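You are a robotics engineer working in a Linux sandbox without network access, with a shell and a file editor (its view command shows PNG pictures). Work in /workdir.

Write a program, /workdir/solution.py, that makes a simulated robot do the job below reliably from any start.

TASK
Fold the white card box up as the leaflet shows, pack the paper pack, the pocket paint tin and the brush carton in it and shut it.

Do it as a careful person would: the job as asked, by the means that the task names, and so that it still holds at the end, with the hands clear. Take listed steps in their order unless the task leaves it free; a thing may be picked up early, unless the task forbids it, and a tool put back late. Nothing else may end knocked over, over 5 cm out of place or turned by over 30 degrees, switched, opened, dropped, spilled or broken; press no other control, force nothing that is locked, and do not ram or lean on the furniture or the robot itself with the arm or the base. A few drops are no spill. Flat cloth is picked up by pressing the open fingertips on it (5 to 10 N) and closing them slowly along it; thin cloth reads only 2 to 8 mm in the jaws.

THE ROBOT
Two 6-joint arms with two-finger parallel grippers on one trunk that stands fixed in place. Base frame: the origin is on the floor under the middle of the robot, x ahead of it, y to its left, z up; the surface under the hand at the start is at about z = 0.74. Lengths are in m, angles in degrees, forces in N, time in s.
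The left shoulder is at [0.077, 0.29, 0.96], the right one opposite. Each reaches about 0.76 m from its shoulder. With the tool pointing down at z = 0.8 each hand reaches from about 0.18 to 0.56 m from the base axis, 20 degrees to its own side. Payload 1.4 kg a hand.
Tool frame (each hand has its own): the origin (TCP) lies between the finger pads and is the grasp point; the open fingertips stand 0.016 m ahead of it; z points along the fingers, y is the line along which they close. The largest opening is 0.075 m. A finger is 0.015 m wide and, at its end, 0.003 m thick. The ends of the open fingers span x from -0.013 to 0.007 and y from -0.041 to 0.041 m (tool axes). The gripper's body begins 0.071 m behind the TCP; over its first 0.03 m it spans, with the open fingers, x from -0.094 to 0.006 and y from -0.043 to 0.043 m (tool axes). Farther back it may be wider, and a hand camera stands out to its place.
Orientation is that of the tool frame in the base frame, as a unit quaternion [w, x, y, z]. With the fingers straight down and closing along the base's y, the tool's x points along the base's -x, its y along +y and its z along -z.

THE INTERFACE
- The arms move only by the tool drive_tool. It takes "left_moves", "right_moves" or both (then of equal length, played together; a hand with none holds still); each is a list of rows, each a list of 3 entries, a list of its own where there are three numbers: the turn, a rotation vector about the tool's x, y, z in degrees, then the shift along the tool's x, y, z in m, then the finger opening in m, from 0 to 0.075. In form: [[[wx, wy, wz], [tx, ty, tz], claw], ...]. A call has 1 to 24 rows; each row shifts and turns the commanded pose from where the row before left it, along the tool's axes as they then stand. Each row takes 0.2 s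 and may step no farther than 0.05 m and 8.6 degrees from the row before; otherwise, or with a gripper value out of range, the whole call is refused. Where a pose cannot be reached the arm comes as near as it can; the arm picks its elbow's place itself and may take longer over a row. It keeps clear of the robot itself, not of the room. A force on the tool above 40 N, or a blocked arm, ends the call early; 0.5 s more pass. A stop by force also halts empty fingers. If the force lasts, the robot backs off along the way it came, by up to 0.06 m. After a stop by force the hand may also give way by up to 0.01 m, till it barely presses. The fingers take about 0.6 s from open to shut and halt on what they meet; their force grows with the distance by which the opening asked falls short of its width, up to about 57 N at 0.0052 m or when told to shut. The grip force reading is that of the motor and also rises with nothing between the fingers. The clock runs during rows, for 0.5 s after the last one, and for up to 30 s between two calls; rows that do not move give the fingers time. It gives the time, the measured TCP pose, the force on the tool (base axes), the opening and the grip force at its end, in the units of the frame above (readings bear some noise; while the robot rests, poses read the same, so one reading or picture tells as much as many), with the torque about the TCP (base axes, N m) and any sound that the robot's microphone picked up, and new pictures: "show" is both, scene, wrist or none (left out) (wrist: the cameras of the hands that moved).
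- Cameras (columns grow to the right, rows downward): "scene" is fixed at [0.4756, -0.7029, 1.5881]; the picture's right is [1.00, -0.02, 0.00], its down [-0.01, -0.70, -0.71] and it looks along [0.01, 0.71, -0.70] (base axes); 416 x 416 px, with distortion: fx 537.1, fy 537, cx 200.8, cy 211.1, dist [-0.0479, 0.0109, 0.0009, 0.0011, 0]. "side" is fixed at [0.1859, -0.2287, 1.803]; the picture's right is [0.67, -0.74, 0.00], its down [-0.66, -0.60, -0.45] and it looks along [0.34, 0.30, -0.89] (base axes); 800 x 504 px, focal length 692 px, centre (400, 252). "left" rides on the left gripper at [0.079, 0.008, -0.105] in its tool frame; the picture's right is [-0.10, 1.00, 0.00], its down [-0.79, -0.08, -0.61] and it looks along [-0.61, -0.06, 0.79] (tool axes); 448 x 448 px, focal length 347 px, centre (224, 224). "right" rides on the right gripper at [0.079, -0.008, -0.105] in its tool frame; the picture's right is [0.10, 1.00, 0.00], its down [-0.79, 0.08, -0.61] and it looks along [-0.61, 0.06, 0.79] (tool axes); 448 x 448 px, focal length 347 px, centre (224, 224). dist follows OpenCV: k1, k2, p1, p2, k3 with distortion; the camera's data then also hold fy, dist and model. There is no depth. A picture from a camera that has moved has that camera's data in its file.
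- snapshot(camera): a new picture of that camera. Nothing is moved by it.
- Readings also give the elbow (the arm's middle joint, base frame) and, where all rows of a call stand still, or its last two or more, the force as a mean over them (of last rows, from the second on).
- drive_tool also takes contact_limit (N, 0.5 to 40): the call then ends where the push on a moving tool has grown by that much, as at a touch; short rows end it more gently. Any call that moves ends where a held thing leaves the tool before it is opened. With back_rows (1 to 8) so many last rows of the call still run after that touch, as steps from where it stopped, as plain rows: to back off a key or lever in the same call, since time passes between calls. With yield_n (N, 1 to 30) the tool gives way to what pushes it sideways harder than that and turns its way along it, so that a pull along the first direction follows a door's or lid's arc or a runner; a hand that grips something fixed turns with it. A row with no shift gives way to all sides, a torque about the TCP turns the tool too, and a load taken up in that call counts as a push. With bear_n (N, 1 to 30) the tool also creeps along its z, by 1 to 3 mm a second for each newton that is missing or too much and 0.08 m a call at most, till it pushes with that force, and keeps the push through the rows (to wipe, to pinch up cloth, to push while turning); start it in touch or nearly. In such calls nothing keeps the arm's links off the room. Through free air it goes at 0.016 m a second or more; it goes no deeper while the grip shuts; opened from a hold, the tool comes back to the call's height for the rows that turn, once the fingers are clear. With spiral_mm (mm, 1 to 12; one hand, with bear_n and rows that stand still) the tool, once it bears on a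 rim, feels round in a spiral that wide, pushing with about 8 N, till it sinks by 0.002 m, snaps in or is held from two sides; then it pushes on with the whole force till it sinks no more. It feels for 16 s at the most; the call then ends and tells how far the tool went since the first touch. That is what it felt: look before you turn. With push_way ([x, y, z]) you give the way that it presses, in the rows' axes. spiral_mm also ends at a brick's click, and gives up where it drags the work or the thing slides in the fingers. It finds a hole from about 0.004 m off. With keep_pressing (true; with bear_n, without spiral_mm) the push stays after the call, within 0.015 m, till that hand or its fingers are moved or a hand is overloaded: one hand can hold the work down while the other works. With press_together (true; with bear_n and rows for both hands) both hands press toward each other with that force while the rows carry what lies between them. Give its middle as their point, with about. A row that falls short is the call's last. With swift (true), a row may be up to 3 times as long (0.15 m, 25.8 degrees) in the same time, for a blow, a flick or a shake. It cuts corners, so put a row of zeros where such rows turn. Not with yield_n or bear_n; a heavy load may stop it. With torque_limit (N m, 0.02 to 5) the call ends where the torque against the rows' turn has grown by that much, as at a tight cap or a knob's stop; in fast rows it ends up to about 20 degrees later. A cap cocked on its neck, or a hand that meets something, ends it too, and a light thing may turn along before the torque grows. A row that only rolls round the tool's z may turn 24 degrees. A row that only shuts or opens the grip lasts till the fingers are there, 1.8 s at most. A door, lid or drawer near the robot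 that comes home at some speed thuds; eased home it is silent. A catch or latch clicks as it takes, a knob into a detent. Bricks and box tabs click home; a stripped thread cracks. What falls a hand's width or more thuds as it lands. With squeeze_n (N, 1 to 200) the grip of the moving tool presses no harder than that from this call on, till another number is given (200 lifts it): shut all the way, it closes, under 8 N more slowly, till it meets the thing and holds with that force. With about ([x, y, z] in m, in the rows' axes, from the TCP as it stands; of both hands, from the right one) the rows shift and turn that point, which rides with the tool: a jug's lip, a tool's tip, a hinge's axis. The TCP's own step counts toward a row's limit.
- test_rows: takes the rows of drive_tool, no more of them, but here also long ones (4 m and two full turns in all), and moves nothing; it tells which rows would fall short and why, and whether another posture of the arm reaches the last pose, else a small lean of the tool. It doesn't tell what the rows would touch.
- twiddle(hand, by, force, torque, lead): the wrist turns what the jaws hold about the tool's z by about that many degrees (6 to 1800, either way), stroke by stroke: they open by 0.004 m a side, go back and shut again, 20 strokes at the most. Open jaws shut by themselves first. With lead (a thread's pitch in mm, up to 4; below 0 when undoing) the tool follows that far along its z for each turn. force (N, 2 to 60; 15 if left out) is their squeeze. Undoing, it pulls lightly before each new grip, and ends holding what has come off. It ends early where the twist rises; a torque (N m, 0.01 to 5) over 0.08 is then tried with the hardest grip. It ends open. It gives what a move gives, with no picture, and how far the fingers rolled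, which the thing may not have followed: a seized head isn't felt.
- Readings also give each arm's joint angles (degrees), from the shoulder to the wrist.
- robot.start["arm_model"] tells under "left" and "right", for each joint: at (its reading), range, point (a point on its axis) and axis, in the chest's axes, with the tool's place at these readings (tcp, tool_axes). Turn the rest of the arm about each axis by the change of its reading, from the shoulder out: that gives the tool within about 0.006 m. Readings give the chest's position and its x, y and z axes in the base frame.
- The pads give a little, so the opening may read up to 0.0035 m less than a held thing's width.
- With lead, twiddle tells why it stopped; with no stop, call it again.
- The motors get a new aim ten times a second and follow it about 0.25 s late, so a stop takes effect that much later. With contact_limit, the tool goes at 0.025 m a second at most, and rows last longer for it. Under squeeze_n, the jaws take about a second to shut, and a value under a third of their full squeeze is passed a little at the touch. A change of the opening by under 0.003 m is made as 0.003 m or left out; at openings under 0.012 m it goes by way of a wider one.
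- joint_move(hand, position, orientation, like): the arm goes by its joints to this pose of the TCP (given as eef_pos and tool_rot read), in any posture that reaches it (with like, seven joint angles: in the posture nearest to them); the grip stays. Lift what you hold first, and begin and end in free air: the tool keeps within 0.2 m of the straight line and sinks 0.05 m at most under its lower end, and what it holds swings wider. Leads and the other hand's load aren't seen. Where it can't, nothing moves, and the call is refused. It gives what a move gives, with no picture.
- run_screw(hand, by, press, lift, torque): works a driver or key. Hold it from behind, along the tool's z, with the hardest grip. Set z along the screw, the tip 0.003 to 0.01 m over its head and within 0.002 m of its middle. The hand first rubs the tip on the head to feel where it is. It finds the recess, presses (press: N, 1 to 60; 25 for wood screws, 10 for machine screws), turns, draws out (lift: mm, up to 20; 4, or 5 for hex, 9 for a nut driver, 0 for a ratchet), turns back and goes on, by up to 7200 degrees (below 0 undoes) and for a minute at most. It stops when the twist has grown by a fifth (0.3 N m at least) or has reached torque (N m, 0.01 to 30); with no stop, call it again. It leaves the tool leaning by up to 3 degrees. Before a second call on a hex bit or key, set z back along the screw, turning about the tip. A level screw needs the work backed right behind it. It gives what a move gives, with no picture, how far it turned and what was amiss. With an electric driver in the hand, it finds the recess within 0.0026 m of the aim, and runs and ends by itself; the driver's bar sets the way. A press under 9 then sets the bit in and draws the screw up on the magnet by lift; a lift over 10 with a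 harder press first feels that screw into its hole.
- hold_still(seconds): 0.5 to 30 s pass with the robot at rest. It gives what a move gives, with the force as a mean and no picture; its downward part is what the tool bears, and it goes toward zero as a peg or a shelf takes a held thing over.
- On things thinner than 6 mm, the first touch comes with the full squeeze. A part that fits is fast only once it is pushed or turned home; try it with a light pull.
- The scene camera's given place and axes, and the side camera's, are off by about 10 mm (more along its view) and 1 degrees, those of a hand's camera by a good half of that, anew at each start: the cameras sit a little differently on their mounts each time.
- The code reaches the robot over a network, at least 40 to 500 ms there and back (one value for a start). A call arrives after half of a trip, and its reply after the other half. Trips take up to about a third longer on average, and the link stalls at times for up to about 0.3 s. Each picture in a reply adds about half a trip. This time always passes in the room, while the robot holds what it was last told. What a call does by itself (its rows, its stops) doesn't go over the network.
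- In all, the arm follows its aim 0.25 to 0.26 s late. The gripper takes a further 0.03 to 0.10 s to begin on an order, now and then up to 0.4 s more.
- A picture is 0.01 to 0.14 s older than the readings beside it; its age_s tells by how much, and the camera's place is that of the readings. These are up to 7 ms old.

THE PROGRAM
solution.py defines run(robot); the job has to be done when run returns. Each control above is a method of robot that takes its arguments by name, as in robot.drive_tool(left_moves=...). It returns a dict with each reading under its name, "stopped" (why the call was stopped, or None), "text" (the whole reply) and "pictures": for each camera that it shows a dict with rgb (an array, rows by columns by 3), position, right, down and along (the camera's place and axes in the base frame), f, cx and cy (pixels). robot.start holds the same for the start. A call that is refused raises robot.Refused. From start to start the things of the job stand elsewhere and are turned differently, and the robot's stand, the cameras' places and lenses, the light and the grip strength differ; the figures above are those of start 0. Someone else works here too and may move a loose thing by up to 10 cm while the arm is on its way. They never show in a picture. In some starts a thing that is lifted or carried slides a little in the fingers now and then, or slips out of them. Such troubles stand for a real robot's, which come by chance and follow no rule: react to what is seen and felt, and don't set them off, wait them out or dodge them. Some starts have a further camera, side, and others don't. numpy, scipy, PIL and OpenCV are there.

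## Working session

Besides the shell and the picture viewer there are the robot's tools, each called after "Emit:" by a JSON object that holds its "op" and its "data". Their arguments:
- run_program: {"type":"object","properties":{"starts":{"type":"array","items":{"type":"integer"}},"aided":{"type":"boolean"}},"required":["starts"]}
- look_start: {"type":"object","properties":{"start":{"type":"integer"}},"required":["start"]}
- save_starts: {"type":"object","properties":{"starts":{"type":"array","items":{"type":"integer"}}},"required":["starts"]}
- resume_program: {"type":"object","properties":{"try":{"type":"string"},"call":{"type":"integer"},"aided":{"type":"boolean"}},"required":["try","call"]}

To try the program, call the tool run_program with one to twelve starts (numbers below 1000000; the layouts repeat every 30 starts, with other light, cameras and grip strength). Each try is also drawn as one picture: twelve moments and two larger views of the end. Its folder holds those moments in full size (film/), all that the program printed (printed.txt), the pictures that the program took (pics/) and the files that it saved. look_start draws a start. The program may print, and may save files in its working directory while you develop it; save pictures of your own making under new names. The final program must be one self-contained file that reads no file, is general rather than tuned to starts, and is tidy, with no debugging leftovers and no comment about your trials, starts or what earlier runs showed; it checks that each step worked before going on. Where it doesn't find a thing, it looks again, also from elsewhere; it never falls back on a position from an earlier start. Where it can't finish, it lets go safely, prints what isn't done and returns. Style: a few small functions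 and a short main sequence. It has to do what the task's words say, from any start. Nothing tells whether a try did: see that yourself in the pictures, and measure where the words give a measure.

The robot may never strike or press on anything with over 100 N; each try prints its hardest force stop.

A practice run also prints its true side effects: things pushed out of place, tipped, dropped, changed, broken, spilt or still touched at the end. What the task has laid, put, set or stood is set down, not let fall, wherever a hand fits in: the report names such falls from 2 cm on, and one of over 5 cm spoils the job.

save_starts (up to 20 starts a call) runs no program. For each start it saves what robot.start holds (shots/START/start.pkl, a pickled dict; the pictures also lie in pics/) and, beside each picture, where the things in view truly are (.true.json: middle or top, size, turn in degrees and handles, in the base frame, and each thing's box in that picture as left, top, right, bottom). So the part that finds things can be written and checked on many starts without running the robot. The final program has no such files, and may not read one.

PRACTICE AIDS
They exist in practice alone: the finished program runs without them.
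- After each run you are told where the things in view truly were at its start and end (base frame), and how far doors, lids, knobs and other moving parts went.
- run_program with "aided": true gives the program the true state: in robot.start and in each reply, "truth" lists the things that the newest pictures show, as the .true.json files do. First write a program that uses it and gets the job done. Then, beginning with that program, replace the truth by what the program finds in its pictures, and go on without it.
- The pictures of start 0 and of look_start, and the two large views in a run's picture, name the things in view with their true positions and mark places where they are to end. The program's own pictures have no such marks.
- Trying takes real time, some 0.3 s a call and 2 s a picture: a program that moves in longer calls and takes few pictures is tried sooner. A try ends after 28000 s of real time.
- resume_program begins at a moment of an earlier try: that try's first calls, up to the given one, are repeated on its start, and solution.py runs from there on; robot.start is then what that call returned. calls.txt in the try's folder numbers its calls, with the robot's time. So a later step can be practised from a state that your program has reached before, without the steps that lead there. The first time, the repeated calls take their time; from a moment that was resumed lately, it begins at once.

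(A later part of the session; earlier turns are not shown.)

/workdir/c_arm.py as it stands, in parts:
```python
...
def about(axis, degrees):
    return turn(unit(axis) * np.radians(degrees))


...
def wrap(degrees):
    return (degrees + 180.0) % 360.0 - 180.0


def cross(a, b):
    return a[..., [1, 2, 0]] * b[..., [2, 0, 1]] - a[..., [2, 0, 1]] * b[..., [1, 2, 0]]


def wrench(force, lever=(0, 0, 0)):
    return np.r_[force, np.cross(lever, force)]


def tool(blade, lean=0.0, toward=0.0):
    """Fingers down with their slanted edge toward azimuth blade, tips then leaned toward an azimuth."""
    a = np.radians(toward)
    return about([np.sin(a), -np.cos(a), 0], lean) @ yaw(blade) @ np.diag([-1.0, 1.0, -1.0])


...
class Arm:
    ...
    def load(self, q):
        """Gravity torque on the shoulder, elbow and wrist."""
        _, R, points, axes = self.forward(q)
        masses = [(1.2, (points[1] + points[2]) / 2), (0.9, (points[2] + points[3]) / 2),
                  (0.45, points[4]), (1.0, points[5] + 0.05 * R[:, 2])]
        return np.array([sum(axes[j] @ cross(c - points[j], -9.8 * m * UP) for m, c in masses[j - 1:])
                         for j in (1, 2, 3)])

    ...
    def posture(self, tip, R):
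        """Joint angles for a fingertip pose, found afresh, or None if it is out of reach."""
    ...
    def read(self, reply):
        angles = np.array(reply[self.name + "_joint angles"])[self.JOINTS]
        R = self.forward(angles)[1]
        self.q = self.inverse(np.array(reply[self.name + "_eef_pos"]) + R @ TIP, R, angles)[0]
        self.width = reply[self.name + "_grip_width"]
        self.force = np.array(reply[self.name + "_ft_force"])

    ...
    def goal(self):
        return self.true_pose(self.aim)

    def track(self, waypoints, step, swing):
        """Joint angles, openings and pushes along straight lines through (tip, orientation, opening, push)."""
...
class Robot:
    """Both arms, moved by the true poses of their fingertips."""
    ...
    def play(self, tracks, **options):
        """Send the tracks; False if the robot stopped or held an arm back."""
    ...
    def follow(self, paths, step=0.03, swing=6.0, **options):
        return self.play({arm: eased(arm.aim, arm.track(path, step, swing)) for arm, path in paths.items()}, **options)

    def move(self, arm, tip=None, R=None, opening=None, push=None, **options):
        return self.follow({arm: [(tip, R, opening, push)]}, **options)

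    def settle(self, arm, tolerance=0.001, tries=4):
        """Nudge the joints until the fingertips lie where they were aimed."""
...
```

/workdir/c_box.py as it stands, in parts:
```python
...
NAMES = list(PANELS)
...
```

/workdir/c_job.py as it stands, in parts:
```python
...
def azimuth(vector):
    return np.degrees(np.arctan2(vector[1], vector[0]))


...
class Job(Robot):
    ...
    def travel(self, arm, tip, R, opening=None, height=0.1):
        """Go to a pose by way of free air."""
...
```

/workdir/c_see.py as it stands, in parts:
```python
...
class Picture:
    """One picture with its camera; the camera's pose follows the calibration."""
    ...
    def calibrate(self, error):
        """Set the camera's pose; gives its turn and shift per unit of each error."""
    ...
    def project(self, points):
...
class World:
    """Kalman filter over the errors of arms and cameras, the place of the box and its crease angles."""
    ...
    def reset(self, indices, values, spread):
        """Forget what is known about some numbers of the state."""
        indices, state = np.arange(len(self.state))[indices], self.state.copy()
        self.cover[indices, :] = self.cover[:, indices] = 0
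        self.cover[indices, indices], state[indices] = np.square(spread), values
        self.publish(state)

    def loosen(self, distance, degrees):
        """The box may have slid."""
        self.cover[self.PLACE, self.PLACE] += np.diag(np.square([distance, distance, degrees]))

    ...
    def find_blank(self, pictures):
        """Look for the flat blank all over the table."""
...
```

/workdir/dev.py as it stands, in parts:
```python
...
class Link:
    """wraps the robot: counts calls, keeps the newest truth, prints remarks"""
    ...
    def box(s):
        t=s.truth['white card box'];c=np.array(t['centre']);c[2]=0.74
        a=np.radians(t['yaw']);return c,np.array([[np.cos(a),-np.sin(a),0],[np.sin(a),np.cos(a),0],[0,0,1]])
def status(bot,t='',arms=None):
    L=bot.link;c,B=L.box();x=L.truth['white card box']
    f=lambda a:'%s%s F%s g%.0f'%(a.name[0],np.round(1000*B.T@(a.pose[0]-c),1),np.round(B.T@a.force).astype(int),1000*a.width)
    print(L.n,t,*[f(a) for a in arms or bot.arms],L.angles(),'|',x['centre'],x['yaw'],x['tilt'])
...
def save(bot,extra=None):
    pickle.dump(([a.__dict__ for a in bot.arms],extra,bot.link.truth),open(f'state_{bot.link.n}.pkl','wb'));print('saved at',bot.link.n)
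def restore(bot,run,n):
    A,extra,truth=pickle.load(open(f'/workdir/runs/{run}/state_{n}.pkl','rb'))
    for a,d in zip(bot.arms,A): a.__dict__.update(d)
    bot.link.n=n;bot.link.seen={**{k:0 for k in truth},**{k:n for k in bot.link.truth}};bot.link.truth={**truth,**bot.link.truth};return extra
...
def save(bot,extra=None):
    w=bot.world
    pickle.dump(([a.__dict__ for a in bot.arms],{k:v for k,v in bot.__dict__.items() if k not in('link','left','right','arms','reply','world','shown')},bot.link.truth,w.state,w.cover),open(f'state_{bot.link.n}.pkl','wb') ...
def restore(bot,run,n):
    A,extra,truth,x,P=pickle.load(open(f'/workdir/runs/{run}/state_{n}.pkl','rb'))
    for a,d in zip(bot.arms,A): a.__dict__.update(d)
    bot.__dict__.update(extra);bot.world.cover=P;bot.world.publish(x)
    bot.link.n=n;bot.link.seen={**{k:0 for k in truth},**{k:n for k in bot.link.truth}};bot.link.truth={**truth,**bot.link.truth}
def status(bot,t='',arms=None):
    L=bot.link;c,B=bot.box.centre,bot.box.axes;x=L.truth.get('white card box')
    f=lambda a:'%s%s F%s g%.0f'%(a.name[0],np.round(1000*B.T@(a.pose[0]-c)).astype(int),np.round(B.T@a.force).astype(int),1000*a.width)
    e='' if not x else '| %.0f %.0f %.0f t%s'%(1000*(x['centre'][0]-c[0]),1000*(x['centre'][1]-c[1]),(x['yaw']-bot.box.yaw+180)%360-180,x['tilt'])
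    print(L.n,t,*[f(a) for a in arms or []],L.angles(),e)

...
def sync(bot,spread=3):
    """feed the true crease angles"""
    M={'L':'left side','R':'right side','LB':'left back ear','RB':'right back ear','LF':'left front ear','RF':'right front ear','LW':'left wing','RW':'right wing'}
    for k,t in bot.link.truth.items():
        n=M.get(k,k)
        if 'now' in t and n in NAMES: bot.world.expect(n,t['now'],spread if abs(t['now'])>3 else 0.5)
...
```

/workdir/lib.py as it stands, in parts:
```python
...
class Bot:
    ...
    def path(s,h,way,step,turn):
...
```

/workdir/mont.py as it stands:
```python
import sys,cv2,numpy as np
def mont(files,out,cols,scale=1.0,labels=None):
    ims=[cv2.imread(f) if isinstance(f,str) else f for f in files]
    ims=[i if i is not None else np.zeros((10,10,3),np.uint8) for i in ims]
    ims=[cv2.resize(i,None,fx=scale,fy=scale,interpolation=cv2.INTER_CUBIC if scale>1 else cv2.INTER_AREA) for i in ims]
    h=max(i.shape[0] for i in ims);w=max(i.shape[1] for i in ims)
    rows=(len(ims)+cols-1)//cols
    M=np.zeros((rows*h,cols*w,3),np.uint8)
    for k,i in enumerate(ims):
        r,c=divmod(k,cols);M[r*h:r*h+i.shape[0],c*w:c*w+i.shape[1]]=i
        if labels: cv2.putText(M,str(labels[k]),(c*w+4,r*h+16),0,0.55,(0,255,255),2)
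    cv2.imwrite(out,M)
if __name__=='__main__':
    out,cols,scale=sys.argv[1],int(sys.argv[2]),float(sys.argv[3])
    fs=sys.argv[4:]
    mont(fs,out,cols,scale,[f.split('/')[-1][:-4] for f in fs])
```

```bash
cd /workdir && cat > t_lay.py <<'E'
from c_see import *
from dev import *
import json,time,sys
from mont import mont
class K: pass
ims=[];cell=0.004
xs=np.arange(0.85,0.12,-cell);ys=np.arange(0.75,-0.35,-cell)
grid=np.stack(np.meshgrid(xs,ys,[TABLE],indexing='ij'),-1)[:,:,0]
LAY={}
for s in range(30):
    k=K();k.start=pickle.load(open(f'shots/{s}/start.pkl','rb'))
    bot=Robot(k);w=World(bot);P=[Picture(n,k.start['pictures'][n],bot) for n in ['side','scene'] if n in k.start['pictures']]
    w.find_blank(P);p=P[0];p.calibrate(w.state[w.PARTS[p.name]])
    v=cv2.remap(p.rgb[...,::-1].copy(),p.project(grid).astype(np.float32),None,cv2.INTER_LINEAR)
    g=np.abs(np.diff(cv2.GaussianBlur(np.log(v+12.),(0,0),1),axis=0)).sum(2)
    prof=np.median(g[:,(ys>-0.2)&(ys<0.7)],axis=1)*((xs[1:]<0.38)&(xs[1:]>0.18))
    xe=xs[prof.argmax()]-cell/2
    T={}
    for f in glob.glob(f'shots/{s}/pics/*true.json') if (glob:=__import__('glob')) else []:
        for t in json.load(open(f))['things']:T[t['name']]=t
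    b=T['white card box'];it=[T.get(n) for n in('paper pack','pocket paint tin','brush carton')]
    LAY[s]=dict(xe=xe,box=b,items=it)
    print(s,'xe %.2f'%xe,'box %.2f %.2f %4.0f'%(*b['centre'][:2],b['yaw']),*['(%.2f %.2f %4.0f)'%(*t['centre'][:2],t['yaw']) if t else '?' for t in it])
    cv2.line(v,(0,int((0.85-xe)/cell)),(999,int((0.85-xe)/cell)),(0,0,255),1)
    cv2.line(v,(0,int((0.85-.6)/cell)),(999,int((0.85-.6)/cell)),(255,0,0),1)
    for y in(0,0.3,0.6): cv2.line(v,(int((0.75-y)/cell),0),(int((0.75-y)/cell),999),(255,0,0),1)
    ims.append(v)
mont(ims,'v/a.png',6,1,[str(i) for i in range(30)]);pickle.dump(LAY,open('lay.pkl','wb'))
E
python t_lay.py
```

```text
0 xe 0.33 box 0.47 0.13   18 (0.60 -0.12  168) (0.50 -0.13 -110) (0.69 -0.19  177)
1 xe 0.23 box 0.44 0.17    2 (0.46 -0.15  -83) (0.35 -0.15  -93) (0.58 -0.14   17)
2 xe 0.32 box 0.55 0.29   35 (0.54 -0.01  -94) (0.43 0.03  117) (0.70 -0.06    9)
3 xe 0.23 box 0.45 0.22   25 (0.45 -0.08   85) (0.34 -0.09 -176) (0.57 -0.05   17)
4 xe 0.19 box 0.43 0.20   10 (0.32 -0.06 -128) (0.25 -0.21  -55) (0.45 -0.21 -170)
5 xe 0.24 box 0.39 0.19    7 (0.42 -0.10  174) (0.29 -0.02  -99) (0.48 -0.01   22)
6 xe 0.18 box 0.40 0.08    2 (0.38 -0.22  167) (0.25 -0.17  -12) (0.51 -0.22   44)
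7 xe 0.24 box 0.44 0.29  141 (0.48 -0.06  162) (0.33 -0.15  128) (0.61 -0.11   85)
8 xe 0.23 box 0.44 0.18   10 (0.43 -0.09  -82) (0.32 -0.04 -122) (0.58 -0.07  116)
9 xe 0.24 box 0.42 0.24   24 (0.47 -0.03 -101) (0.46 -0.13 -178) (0.59 -0.00   91)
10 xe 0.24 box 0.39 0.19  -25 (0.43 -0.10 -151) (0.30 -0.13 -124) (0.56 -0.11  144)
11 xe 0.24 box 0.42 0.15  -10 (0.46 -0.20  109) (0.31 -0.15  -74) (0.62 -0.09   22)
12 xe 0.19 box 0.34 0.12   -3 (0.32 -0.16    8) (0.55 -0.07  -37) (0.43 -0.21  120)
13 xe 0.29 box 0.43 0.24   -1 (0.52 -0.03   60) (0.38 -0.08  -45) (0.66 -0.03   82)
14 xe 0.33 box 0.50 0.07   23 (0.72 -0.12 -118) (0.46 -0.17  161) (0.60 -0.23   26)
15 xe 0.29 box 0.42 0.22   12 (0.53 -0.02  111) (0.35 -0.11  116) (0.57 -0.18 -114)
16 xe 0.24 box 0.46 0.29   -6 (0.57 0.05  112) (0.41 -0.06  175) (0.53 -0.17  -87)
17 xe 0.28 box 0.52 0.15   15 (0.69 -0.08  -22) (0.36 -0.04  110) (0.50 -0.11 -145)
18 xe 0.23 box 0.42 0.08    0 (0.29 -0.11  147) (0.31 -0.22 -162) (0.58 -0.14 -134)
19 xe 0.18 box 0.34 0.16    6 (0.64 -0.14  -94) (0.47 -0.09 -112) (0.31 -0.11  122)
20 xe 0.34 box 0.51 0.09   24 (0.61 -0.28 -148) (0.48 -0.14  144) (0.65 -0.15  102)
21 xe 0.29 box 0.49 0.14  -24 (0.45 -0.10 -115) (0.48 -0.22 -152) (0.34 -0.14   56)
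22 xe 0.34 box 0.51 0.03   20 (0.57 -0.23  -63) (0.43 -0.23  159) (0.70 -0.28  180)
23 xe 0.23 box 0.47 0.13  -13 (0.42 -0.14  -81) (0.30 -0.17 -117) (0.55 -0.11  -78)
24 xe 0.34 box 0.55 0.14   18 (0.47 -0.12   62) (0.41 -0.24    6) (0.73 -0.15 -144)
25 xe 0.34 box 0.54 0.15   38 (0.56 -0.25   -2) (0.43 -0.15   88) (0.58 -0.13  121)
26 xe 0.24 box 0.49 0.26    9 (0.43 -0.10  -76) (0.32 -0.07   36) (0.59 -0.10 -162)
27 xe 0.34 box 0.50 0.18  -33 (0.50 -0.08 -116) (0.67 -0.10  -93) (0.77 -0.18   28)
28 xe 0.24 box 0.46 0.15    5 (0.41 -0.11 -107) (0.32 -0.04  -77) (0.53 -0.09 -153)
29 xe 0.24 box 0.40 0.17   13 (0.45 -0.11  167) (0.30 -0.12   -1) (0.65 -0.09  -82)
```

View /workdir/v/a.png

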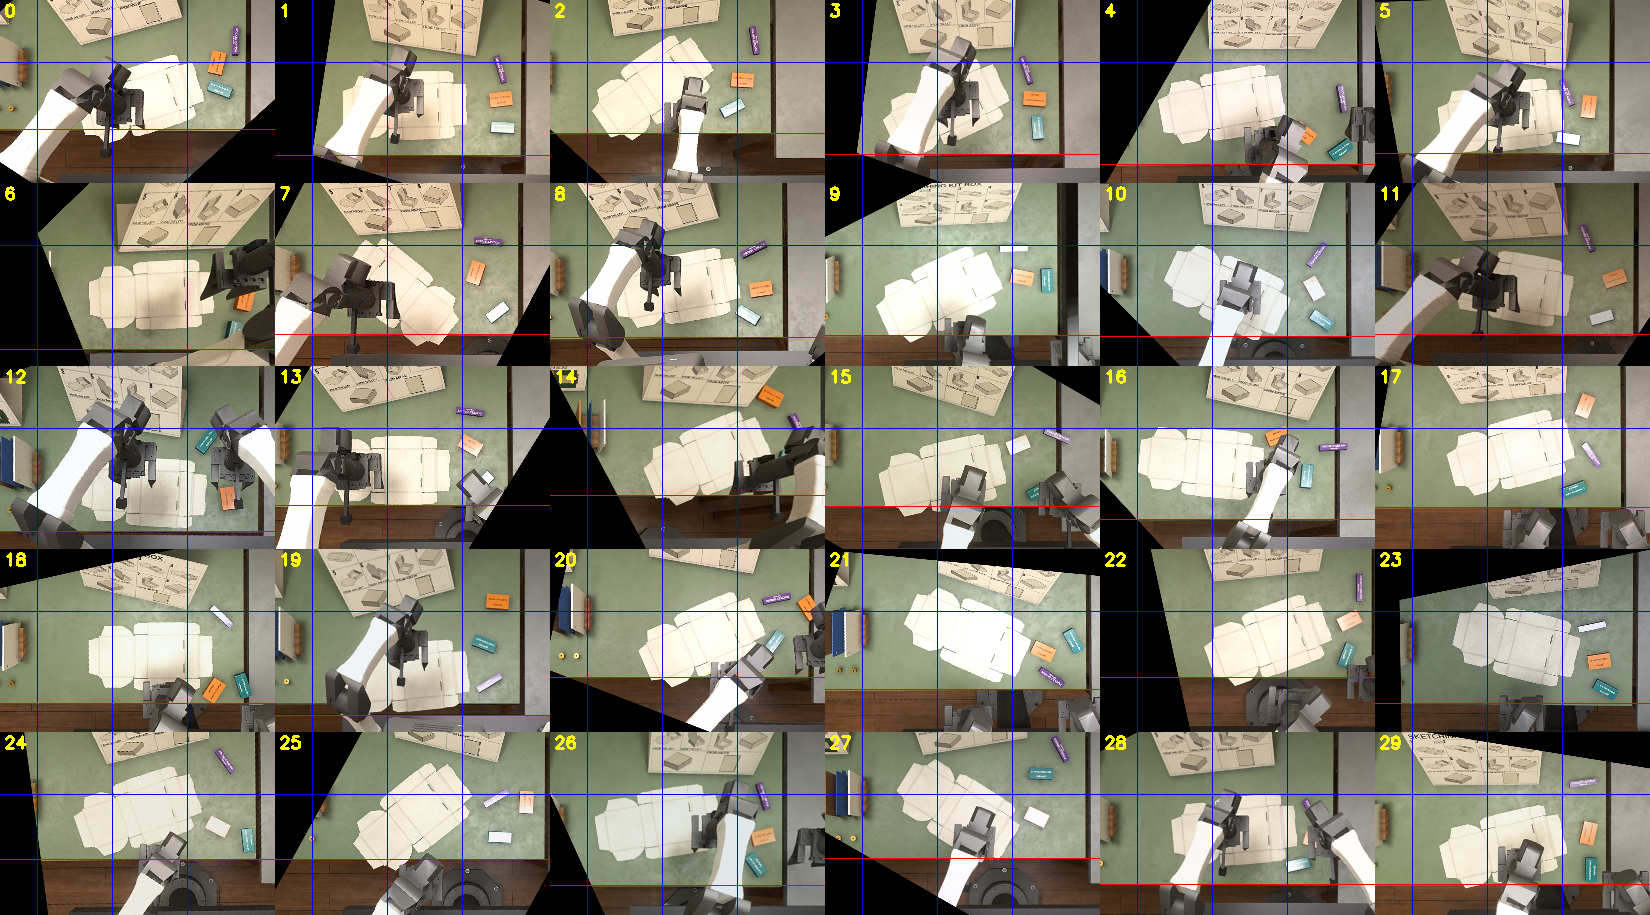

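```bash
cd /workdir && cat > c_fold.py <<'E'
from c_job import *
from dev import status, lean as leaned

# ---------------------------------------------------------------- folding


class Crease:
    """A panel whose crease lies on the table, seen in a cut across the crease."""

    def __init__(self, box, name, along, width, blade=1, tilt=0.0):
        k = NAMES.index(name)
        self.axis = box.hinges[k]
        self.out = cross(UP, self.axis)
        way = box.axes[:, 1] if abs(self.axis @ box.axes[:, 1]) > 0.5 else box.axes[:, 0]
        self.origin = box.pivots[k] + along / 1000 * way
        self.width, self.angle = width, box[name]
        self.upright = tool(azimuth(blade * self.axis), tilt, azimuth(blade * self.axis))

    def point(self, out, up):
        """A point out from the crease and up from the table, in mm."""
        return np.r_[self.origin[:2], TABLE] + (out * self.out + up * UP) / 1000

    def arc(self, angle, radius, behind=0.0):
        """A point on the panel folded to an angle, or behind it."""
        return self.origin + about(self.axis, angle) @ (radius * self.out - behind * UP) / 1000

    def hand(self, lean):
        """Jaws across the crease, turned about it the way that the panel folds."""
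        return about(self.axis, lean) @ self.upright


def prise(bot, arm, crease, most=38, press=24):
    """Lift a panel by its edge, with the inner fingertip holding the card down."""
    start = crease.angle if crease.angle > 4 else 0
    depth = max(crease.arc(start, crease.width, 1.4)[2] - TABLE - 0.0028, 0) if start else 0

    def pose(angle, inset, spare=0.0):
        inner = crease.point(-inset, 2.8)
        span = crease.arc(angle, crease.width, 1.4) + spare / 1000 * crease.out - inner
        lean = np.degrees(np.arctan2(span[2], span @ crease.out) - np.arcsin(depth / np.linalg.norm(span)))
        half = about(crease.axis, lean) @ crease.out * np.sqrt(span @ span - depth ** 2) / 2
        raising = about(crease.axis, angle) @ UP * 4 * min((angle - start) / 15, 1)
        return (inner + half, crease.hand(lean), 2 * np.linalg.norm(half) - 0.001,
                wrench(-press * UP, -half) + wrench(raising, span - half))

    inset = 69.7 - crease.width * np.cos(np.radians(start))
    tip, R, _, push = pose(start, inset, 5)
    bot.move(arm, tip + 0.012 * UP, R, OPEN)
    bot.settle(arm)
    bot.follow({arm: [(tip - 0.003 * UP,), (tip, R, OPEN, push)]}, step=0.006)
    bot.follow({arm: [pose(start, inset - 3)]}, squeeze_n=20)
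    steps = [pose(start + most * share, inset - 3 - 11 * share) for share in np.linspace(0.2, 1, 5)]
    bot.play({arm: arm.track(steps, 0.05, 12)})
    status(bot, 'up %.0f gf%.0f' % (leaned(bot, arm, crease), bot.reply[arm.name + '_grip_force']), [arm])
    tip, R = steps[-1][:2]
    bot.follow({arm: [(tip, R, None, FREE), (tip + 0.01 * UP, R, OPEN), (crease.point(15, 62), crease.hand(0))]}, squeeze_n=200)


def pinch(bot, arm, crease, lean=0.0):
    """Close the jaws on a raised panel while they lift it; gives how far from the crease the fingertips hold it."""
    R = crease.hand(lean)
    across, down = about(crease.axis, lean) @ crease.out, about(crease.axis, lean) @ -UP
    low = 0.004 if lean > -3 else 0.002
    depth = min((crease.arc(crease.angle, crease.width, 1.4)[2] - TABLE - low) / -down[2], 0.036)

    def pose(angle, gap=None):
        slant = np.radians(angle - lean)
        gap = depth / np.tan(slant) + 0.0028 / np.sin(slant) if gap is None else gap
        return crease.arc(angle, crease.width, 1.4) + depth * down - across * gap / 2, R, max(gap - 0.003, 0)

    tip = pose(crease.angle, OPEN - 0.014)[0]
    bot.follow({arm: [(np.r_[tip[:2], arm.goal[0][2]], R, OPEN), (tip,)]}, step=0.02)
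    bot.settle(arm)
    status(bot, 'at', [arm])
    angles = lean + np.degrees(np.arctan2(1, np.linspace(1 / np.tan(np.radians(crease.angle - lean)), 0, 9)))
    bot.follow({arm: [pose(angle) for angle in angles]}, step=0.012)
    status(bot, 'pinched %.0f gf%.0f' % (1000 * depth, bot.reply[arm.name + '_grip_force']), [arm])
    return crease.width - 1000 * depth


def bend(bot, arm, crease, radius, start, end):
    """Turn a pinched panel about its crease."""
    count = int(abs(end - start) / 6) + 2
    bot.follow({arm: [(crease.arc(angle, radius), crease.hand(angle - 90), 0.0, np.r_[-2 * UP, 0.3 * crease.axis])
                      for angle in np.linspace(start, end, count)[1:]]}, swing=8)
E
cat > solution.py <<'E'
import sys; sys.path.insert(0,'/workdir')
from c_fold import *
from dev import *
def run(robot):
    bot=Job(Link(robot));L,R=bot.arms;w=bot.world
    restore(bot,'016_start18',18)
    for name,key,along,width,blade,mode in(('left side','L',40,49.7,-1,0),('flap','flap',0,41.4,-1,1),('left wing','LW',15,40.7,-1,2)):
        C=lambda:Crease(bot.box,name,along,width,blade)
        c=C()
        if L.posture(c.point(15,60),c.hand(0)) is None: blade=-blade;c=C()
        def look(): sync(bot);w.loosen(3,1);bot.look(L);return C()
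        bot.travel(L,c.point(15,62),c.hand(0),OPEN,0.06)
        prise(bot,L,look())
        if mode==1: prise(bot,L,look())
        c=look();lam=-15 if mode==2 else 0
        r=pinch(bot,L,c,lam)
        top=next(a for a in range(145,90,-5) if L.posture(c.arc(a,r),c.hand(a-90)) is not None)
        for hold in(0,10):
            bend(bot,L,c,r,90+lam,top);status(bot,'bent %d %.0f'%(top,leaned(bot,L,c)),[L])
            if hold:bot.link.hold_still(seconds=hold)
            bend(bot,L,c,r,top,90);lam=0
            bot.move(L,opening=0.05,push=FREE);status(bot,'open',[L])
            bot.link.hold_still(seconds=3);status(bot,'later')
            if not hold:
                r=15;bot.move(L,c.arc(90,r));bot.move(L,opening=0)
        bot.move(L,c.point(10,75),opening=OPEN)
    save(bot)
E
```

```text
(no output)
```

Emit:
{"op": "resume_program", "data": {"try": "016_start18", "call": 18, "aided": true}}

```text
start 18: the program ran to its end; ended at 224 s after 93 calls; force stops 0; side effects: none; picture: runs/027_start18/film.png
truly, at the start (base frame, m): white card box middle [0.425, 0.082, 0.741], turned 0.0 degrees; paper pack middle [0.293, -0.107, 0.748], turned 147.0 degrees; white card box inside top [0.425, 0.083, 0.743], turned 0.0 degrees; pocket paint tin middle [0.311, -0.221, 0.749], turned -162.0 degrees; brush carton middle [0.585, -0.137, 0.748], turned -134.0 degrees; white card box left side middle [0.313, 0.081, 0.741], turned to 0.0 degrees (shut 90.0, open 0.0); white card box left back ear middle [0.313, 0.182, 0.741], turned to 0.0 degrees (shut 90.0, open 0.0); white card box left front ear middle [0.313, -0.021, 0.741], turned to -0.0 degrees (shut 90.0, open 0.0); white card box back wall middle [0.424, 0.183, 0.741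], turned to -0.0 degrees (shut 90.0, open 0.0); white card box front wall middle [0.425, -0.02, 0.741], turned to -0.0 degrees (shut 90.0, open 0.0); white card box wall top middle [0.425, -0.049, 0.741], turned to -0.0 degrees (shut 90.0, open 0.0); white card box left lid wing middle [0.323, 0.283, 0.741], turned to 0.0 degrees (shut 90.0, open 0.0); white card box inner wall middle [0.425, -0.077, 0.741], turned to -0.0 degrees (shut 90.0, open 0.0); white card box lid middle [0.424, 0.28, 0.741], turned to 0.0 degrees (shut 90.0, open 0.0); white card box right side middle [0.536, 0.082, 0.741], turned to 0.0 degrees (shut 90.0, open 0.0); white card box right back ear middle [0.536, 0.183, 0.741], turned to 0.0 degrees (shut 90.0, open 0.0)
truly, at the end (base frame, m): white card box middle [0.432, 0.08, 0.742], turned 0.0 degrees; paper pack middle [0.293, -0.107, 0.748], turned 147.0 degrees; white card box inside top [0.432, 0.081, 0.743], turned 0.0 degrees; pocket paint tin middle [0.311, -0.221, 0.749], turned -162.0 degrees; brush carton middle [0.585, -0.137, 0.748], turned -134.0 degrees; white card box left lid wing middle [0.333, 0.282, 0.742], turned to 0.0 degrees (shut 90.0, open 0.0); white card box lid flap middle [0.435, 0.351, 0.762], turned to 86.2 degrees (shut 90.0, open 0.0); white card box lid middle [0.434, 0.278, 0.741], turned to -0.0 degrees (shut 90.0, open 0.0); white card box left back ear middle [0.322, 0.182, 0.747], turned to -0.0 degrees (shut 90.0, open 0.0); white card box back wall middle [0.433, 0.182, 0.741], turned to 0.0 degrees (shut 90.0, open 0.0); white card box right lid wing middle [0.535, 0.28, 0.742], turned to 0.5 degrees (shut 90.0, open 0.0); white card box left side middle [0.321, 0.081, 0.747], turned to 12.2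 degrees (shut 90.0, open 0.0); white card box right back ear middle [0.545, 0.18, 0.742], turned to 0.1 degrees (shut 90.0, open 0.0); white card box right side middle [0.544, 0.079, 0.742], turned to 0.4 degrees (shut 90.0, open 0.0); white card box left front ear middle [0.321, -0.022, 0.747], turned to -0.0 degrees (shut 90.0, open 0.0); white card box front wall middle [0.432, -0.022, 0.742], turned to -0.0 degrees (shut 90.0, open 0.0)
truly, parts that move: white card box left side turns from 90 (shut) to 0 (open) degrees: 0 at the start, 0 to 40.3 on the way, 12.2 at the end; white card box left back ear turns from 90 (shut) to 0 (open) degrees: 0 at the start, 0 to 0 on the way, -0 at the end; white card box left front ear turns from 90 (shut) to 0 (open) degrees: -0 at the start, -0 to -0 on the way, -0 at the end; white card box back wall turns from 90 (shut) to 0 (open) degrees: -0 at the start, -0.1 to 0.1 on the way, 0 at the end; white card box front wall turns from 90 (shut) to 0 (open) degrees: -0 at the start, -0 to -0 on the way, -0 at the end; white card box wall top turns from 90 (shut) to 0 (open) degrees: -0 at the start, -0 to -0 on the way, -0 at the end; white card box left lid wing turns from 90 (shut) to 0 (open) degrees: 0 at the start, -0.1 to 0.2 on the way, 0 at the end; white card box inner wall turns from 90 (shut) to 0 (open) degrees: -0 at the start, -0 to -0 on the way, 0 at the end
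28 up 31 gf5 l(-99,43,14)F(-1,-1,-20)g56 L=40 | 10 1 0 t0
35 at l(-103,40,3)F(0,-0,1)g75 L=16 | 10 3 -0 t0
36 pinched 10 gf43 l(-86,43,40)F(-0,1,-1)g0 L=17 | 24 2 -0 t0
37 bent 125 35 l(-67,39,28)F(0,-0,2)g0 L=17 | 24 2 -0 t0
39 open l(-89,43,40)F(0,-1,3)g50 L=17 | 24 2 -0 t0
40 later L=17 | 24 2 -0 t0
43 bent 125 35 l(-78,38,7)F(-1,0,0)g0 L=14 | 24 2 -0 t0
46 open l(-92,45,13)F(0,-1,5)g50 L=12 | 15 7 -0 t0
47 later L=12 | 15 7 -0 t0
55 up 23 gf8 l(-0,270,12)F(1,-1,-13)g62 L=12 flap=42 | 17 -3 -0 t0
61 up 23 gf7 l(-1,264,11)F(1,-1,-13)g58 L=12 flap=58 | 16 -6 0 t0
68 at l(0,276,3)F(0,0,1)g74 L=12 flap=26 | 16 -7 0 t0
69 pinched 17 gf18 l(-0,272,27)F(-0,-0,2)g2 L=12 flap=89 | 19 -2 0 t1
70 bent 145 55 l(-0,249,18)F(0,-1,1)g2 L=12 flap=144 | 15 -4 -1 t0
72 open l(-1,271,25)F(-0,-0,0)g50 L=12 flap=74 | 17 4 0 t0
73 later L=12 flap=74 | 17 4 0 t0
76 bent 145 55 l(0,257,12)F(0,-0,-0)g2 L=12 flap=145 | 15 -3 -1 t0
79 open l(0,271,17)F(-0,-0,1)g50 L=12 flap=86 | 17 3 0 t0
80 later L=12 flap=86 | 17 3 0 t0
91 up 24 gf0 l(-85,213,10)F(-1,-0,-20)g51 L=12 flap=86 | 14 -1 0 t0
98 at l(-101,218,10)F(14,3,-23)g75 L=12 flap=86 | 14 -1 -0 t0
99 pinched -1 gf42 l(-94,214,40)F(-1,-0,1)g0 L=12 flap=86 | 17 -3 -1 t0
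100 bent 130 40 l(-56,211,27)F(-1,-0,-0)g0 L=12 flap=86 | 17 -3 -1 t0
102 open l(-88,214,43)F(0,-1,4)g50 L=12 flap=86 | 17 -3 -1 t0
103 later L=12 flap=86 | 17 -3 -1 t0
106 bent 130 40 l(-74,212,7)F(-1,-0,1)g0 L=12 flap=86 | 17 -3 -1 t0
109 open l(-87,215,16)F(0,-1,6)g50 L=12 flap=86 | 16 -2 -0 t0
110 later L=12 flap=86 | 16 -2 -0 t0
saved at 111
```

```bash
cd /workdir && python - <<'E'
s=open('c_fold.py').read()
s=s.replace('''        return (inner + half, crease.hand(lean), 2 * np.linalg.norm(half) - 0.001,
                wrench(-press * UP, -half) + wrench(raising, span - half))''','''        return (inner + half, crease.hand(lean), 2 * np.linalg.norm(half) - 0.001,
                wrench(-press * UP, -half * (1 if angle else 0.65)) + wrench(raising, span - half))''')
s=s.replace("inset = 69.7 - crease.width * np.cos(np.radians(start))\n    tip, R, _, push = pose(start, inset, 5)","inset = 69 - crease.width * np.cos(np.radians(start))\n    tip, R, _, push = pose(start, inset, 6)")
s=s.replace("    tip, R = steps[-1][:2]\n","    bot.link.hold_still(seconds=8)\n    status(bot, 'held gf%.0f' % (bot.reply[arm.name + '_grip_force']), [arm])\n    tip, R = steps[-1][:2]\n")
s+='''

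def carry(bot, arm, place):
    """Slide the box that the hand holds to another place."""
    world, (tip, R) = bot.world, arm.goal
    start = world.state[world.PLACE].copy()
    change = np.r_[place[:2] - start[:2], wrap(place[2] - start[2])]
    lever = tip - bot.box.centre
    path = [(bot.box.centre + np.r_[change[:2], 0] * share / 1000 + yaw(change[2] * share) @ lever, yaw(change[2] * share) @ R)
            for share in np.linspace(0, 1, 3 + int(abs(change[2]) / 10))[1:]]
    bot.follow({arm: path}, step=0.012, swing=4)
    world.reset(world.PLACE, start + change, [6, 6, 2])
'''
open('c_fold.py','w').write(s)
E
cat > solution.py <<'E'
import sys; sys.path.insert(0,'/workdir')
from c_fold import *
from dev import *
def run(robot):
    bot=Job(Link(robot));L,R=bot.arms;w=bot.world
    restore(bot,'016_start18',18)
    for name,along in(('left side',40),('right side',45)):
        C=lambda:Crease(bot.box,name,along,49.7,blade)
        blade=-1 if name=='left side' else 1;c=C()
        def look(): sync(bot);w.loosen(3,1);bot.look(L);return C()
        bot.travel(L,c.point(15,62),c.hand(0),OPEN,0.075)
        c=look()
        for k in range(4):
            if c.angle>24:break
            prise(bot,L,c);c=look()
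        r=pinch(bot,L,c)
        if name=='left side':
            carry(bot,L,np.array([380,200,0.]));c=C();status(bot,'carried',[L])
            for hold in(0,10,30,60):
                for k in range(0,hold,30):bot.link.hold_still(seconds=min(hold,30))
                bot.move(L,c.arc(90,r)+c.out*0.025,opening=OPEN,push=FREE);status(bot,'open %d'%hold,[L])
                bot.move(L,c.arc(90,r),opening=0.0,step=0.005)
        top=next(a for a in range(130,90,-5) if L.posture(c.arc(a,r),c.hand(a-90)) is not None)
        bend(bot,L,c,r,90,top);status(bot,'bent %d %.0f'%(top,leaned(bot,L,c)),[L])
        bot.link.hold_still(seconds=20)
        bend(bot,L,c,r,top,90)
        bot.move(L,opening=0.05,push=FREE);status(bot,'open',[L])
        bot.move(L,c.point(0,80),opening=OPEN);look()
    save(bot)
E
```

```text
(no output)
```

Emit:
{"op": "resume_program", "data": {"try": "016_start18", "call": 18, "aided": true}}

```text
start 18: the program ran to its end; ended at 318 s after 78 calls; force stops 0; side effects: none; picture: runs/028_start18/film.png
truly, at the start (base frame, m): white card box middle [0.425, 0.082, 0.741], turned 0.0 degrees; paper pack middle [0.293, -0.107, 0.748], turned 147.0 degrees; white card box inside top [0.425, 0.083, 0.743], turned 0.0 degrees; pocket paint tin middle [0.311, -0.221, 0.749], turned -162.0 degrees; brush carton middle [0.585, -0.137, 0.748], turned -134.0 degrees; white card box left side middle [0.313, 0.081, 0.741], turned to 0.0 degrees (shut 90.0, open 0.0); white card box left back ear middle [0.313, 0.182, 0.741], turned to 0.0 degrees (shut 90.0, open 0.0); white card box left front ear middle [0.313, -0.021, 0.741], turned to -0.0 degrees (shut 90.0, open 0.0); white card box back wall middle [0.424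, 0.183, 0.741], turned to -0.0 degrees (shut 90.0, open 0.0); white card box front wall middle [0.425, -0.02, 0.741], turned to -0.0 degrees (shut 90.0, open 0.0); white card box wall top middle [0.425, -0.049, 0.741], turned to -0.0 degrees (shut 90.0, open 0.0); white card box left lid wing middle [0.323, 0.283, 0.741], turned to 0.0 degrees (shut 90.0, open 0.0); white card box inner wall middle [0.425, -0.077, 0.741], turned to -0.0 degrees (shut 90.0, open 0.0); white card box lid middle [0.424, 0.28, 0.741], turned to 0.0 degrees (shut 90.0, open 0.0); white card box right side middle [0.536, 0.082, 0.741], turned to 0.0 degrees (shut 90.0, open 0.0); white card box right back ear middle [0.536, 0.183, 0.741], turned to 0.0 degrees (shut 90.0, open 0.0)
truly, at the end (base frame, m): white card box middle [0.399, 0.202, 0.742], turned 0.0 degrees; paper pack middle [0.293, -0.107, 0.748], turned 147.0 degrees; white card box inside top [0.399, 0.203, 0.743], turned 0.0 degrees; pocket paint tin middle [0.311, -0.221, 0.749], turned -162.0 degrees; brush carton middle [0.585, -0.137, 0.748], turned -134.0 degrees; white card box right side middle [0.491, 0.202, 0.766], turned to 75.9 degrees (shut 90.0, open 0.0); white card box right back ear middle [0.491, 0.303, 0.766], turned to 0.1 degrees (shut 90.0, open 0.0); white card box back wall middle [0.398, 0.303, 0.742], turned to -0.0 degrees (shut 90.0, open 0.0); white card box right front ear middle [0.492, 0.1, 0.766], turned to 0.1 degrees (shut 90.0, open 0.0); white card box right lid wing middle [0.498, 0.404, 0.742], turned to 0.3 degrees (shut 90.0, open 0.0); white card box front wall middle [0.399, 0.1, 0.742], turned to 0.0 degrees (shut 90.0, open 0.0); white card box lid middle [0.397, 0.4, 0.742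], turned to 0.0 degrees (shut 90.0, open 0.0); white card box left side middle [0.292, 0.201, 0.756], turned to 35.6 degrees (shut 90.0, open 0.0); white card box left back ear middle [0.291, 0.302, 0.756], turned to -0.0 degrees (shut 90.0, open 0.0); white card box wall top middle [0.399, 0.072, 0.742], turned to -0.0 degrees (shut 90.0, open 0.0); white card box inner wall middle [0.399, 0.044, 0.742], turned to -0.0 degrees (shut 90.0, open 0.0)
truly, parts that move: white card box left side turns from 90 (shut) to 0 (open) degrees: 0 at the start, 0 to 83.5 on the way, 35.6 at the end; white card box left back ear turns from 90 (shut) to 0 (open) degrees: 0 at the start, 0 to 0 on the way, -0 at the end; white card box left front ear turns from 90 (shut) to 0 (open) degrees: -0 at the start, -0 to -0 on the way, -0 at the end; white card box back wall turns from 90 (shut) to 0 (open) degrees: -0 at the start, -0 to 0.9 on the way, -0 at the end; white card box front wall turns from 90 (shut) to 0 (open) degrees: -0 at the start, -0 to 0.1 on the way, 0 at the end; white card box wall top turns from 90 (shut) to 0 (open) degrees: -0 at the start, -0 to -0 on the way, -0 at the end; white card box left lid wing turns from 90 (shut) to 0 (open) degrees: 0 at the start, 0 to 0.1 on the way, 0.1 at the end; white card box inner wall turns from 90 (shut) to 0 (open) degrees: -0 at the start, -0 to -0 on the way, -0 at the end
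26 up 31 gf4 l(-100,42,14)F(-1,-1,-20)g55 L=39 | 10 1 -0 t0
27 held gf4 l(-100,42,14)F(-1,-1,-20)g55 L=16 | 12 1 -0 t0
36 up 32 gf7 l(-93,43,15)F(-0,-1,-21)g59 L=60 | 9 3 -0 t0
37 held gf7 l(-93,43,15)F(-0,-1,-21)g59 L=54 | 15 2 1 t0
44 at l(-99,39,4)F(0,1,-1)g75 L=26 | 12 2 0 t0
45 pinched 19 gf8 l(-84,40,33)F(-0,1,-2)g4 L=84 R=1 | 18 3 -1 t1
46 carried l(-82,41,35)F(0,1,-5)g4 L=83 R=1 | 20 4 0 t1
47 open 0 l(-111,44,34)F(-0,-1,1)g75 L=45 R=1 | 34 4 0 t0
50 open 10 l(-110,44,35)F(-0,-1,1)g75 L=36 R=1 | 27 5 1 t0
53 open 30 l(-111,43,34)F(-0,-1,1)g75 L=35 R=1 | 26 5 1 t0
57 open 60 l(-111,44,35)F(-0,-1,1)g75 L=35 R=1 | 26 5 1 t0
59 bent 130 40 l(-69,39,21)F(-0,-0,1)g0 L=35 R=1 | 26 5 1 t0
62 open l(-90,41,34)F(1,-0,1)g50 L=35 R=1 | 25 5 1 t0
72 up 27 gf6 l(89,41,11)F(-1,0,-13)g62 L=35 R=43 | 12 -2 -0 t0
73 held gf6 l(89,41,11)F(-1,0,-13)g62 L=35 R=37 | 6 -2 -0 t0
83 up 28 gf7 l(81,41,11)F(-0,1,-14)g60 L=35 R=62 | 9 -3 0 t0
84 held gf7 l(81,41,11)F(-0,1,-14)g60 L=35 R=55 | 3 -3 0 t0
89 at l(100,45,4)F(1,0,-2)g75 L=35 R=28 | 9 -2 0 t0
90 pinched 20 gf9 l(85,45,30)F(1,-1,1)g3 L=36 R=86 | 7 2 -1 t1
91 bent 130 39 l(63,48,21)F(-1,-1,3)g3 L=36 R=127 | 4 4 -1 t0
94 open l(83,45,29)F(-0,0,-1)g50 L=36 R=76 | 14 -4 -1 t0
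saved at 96
```

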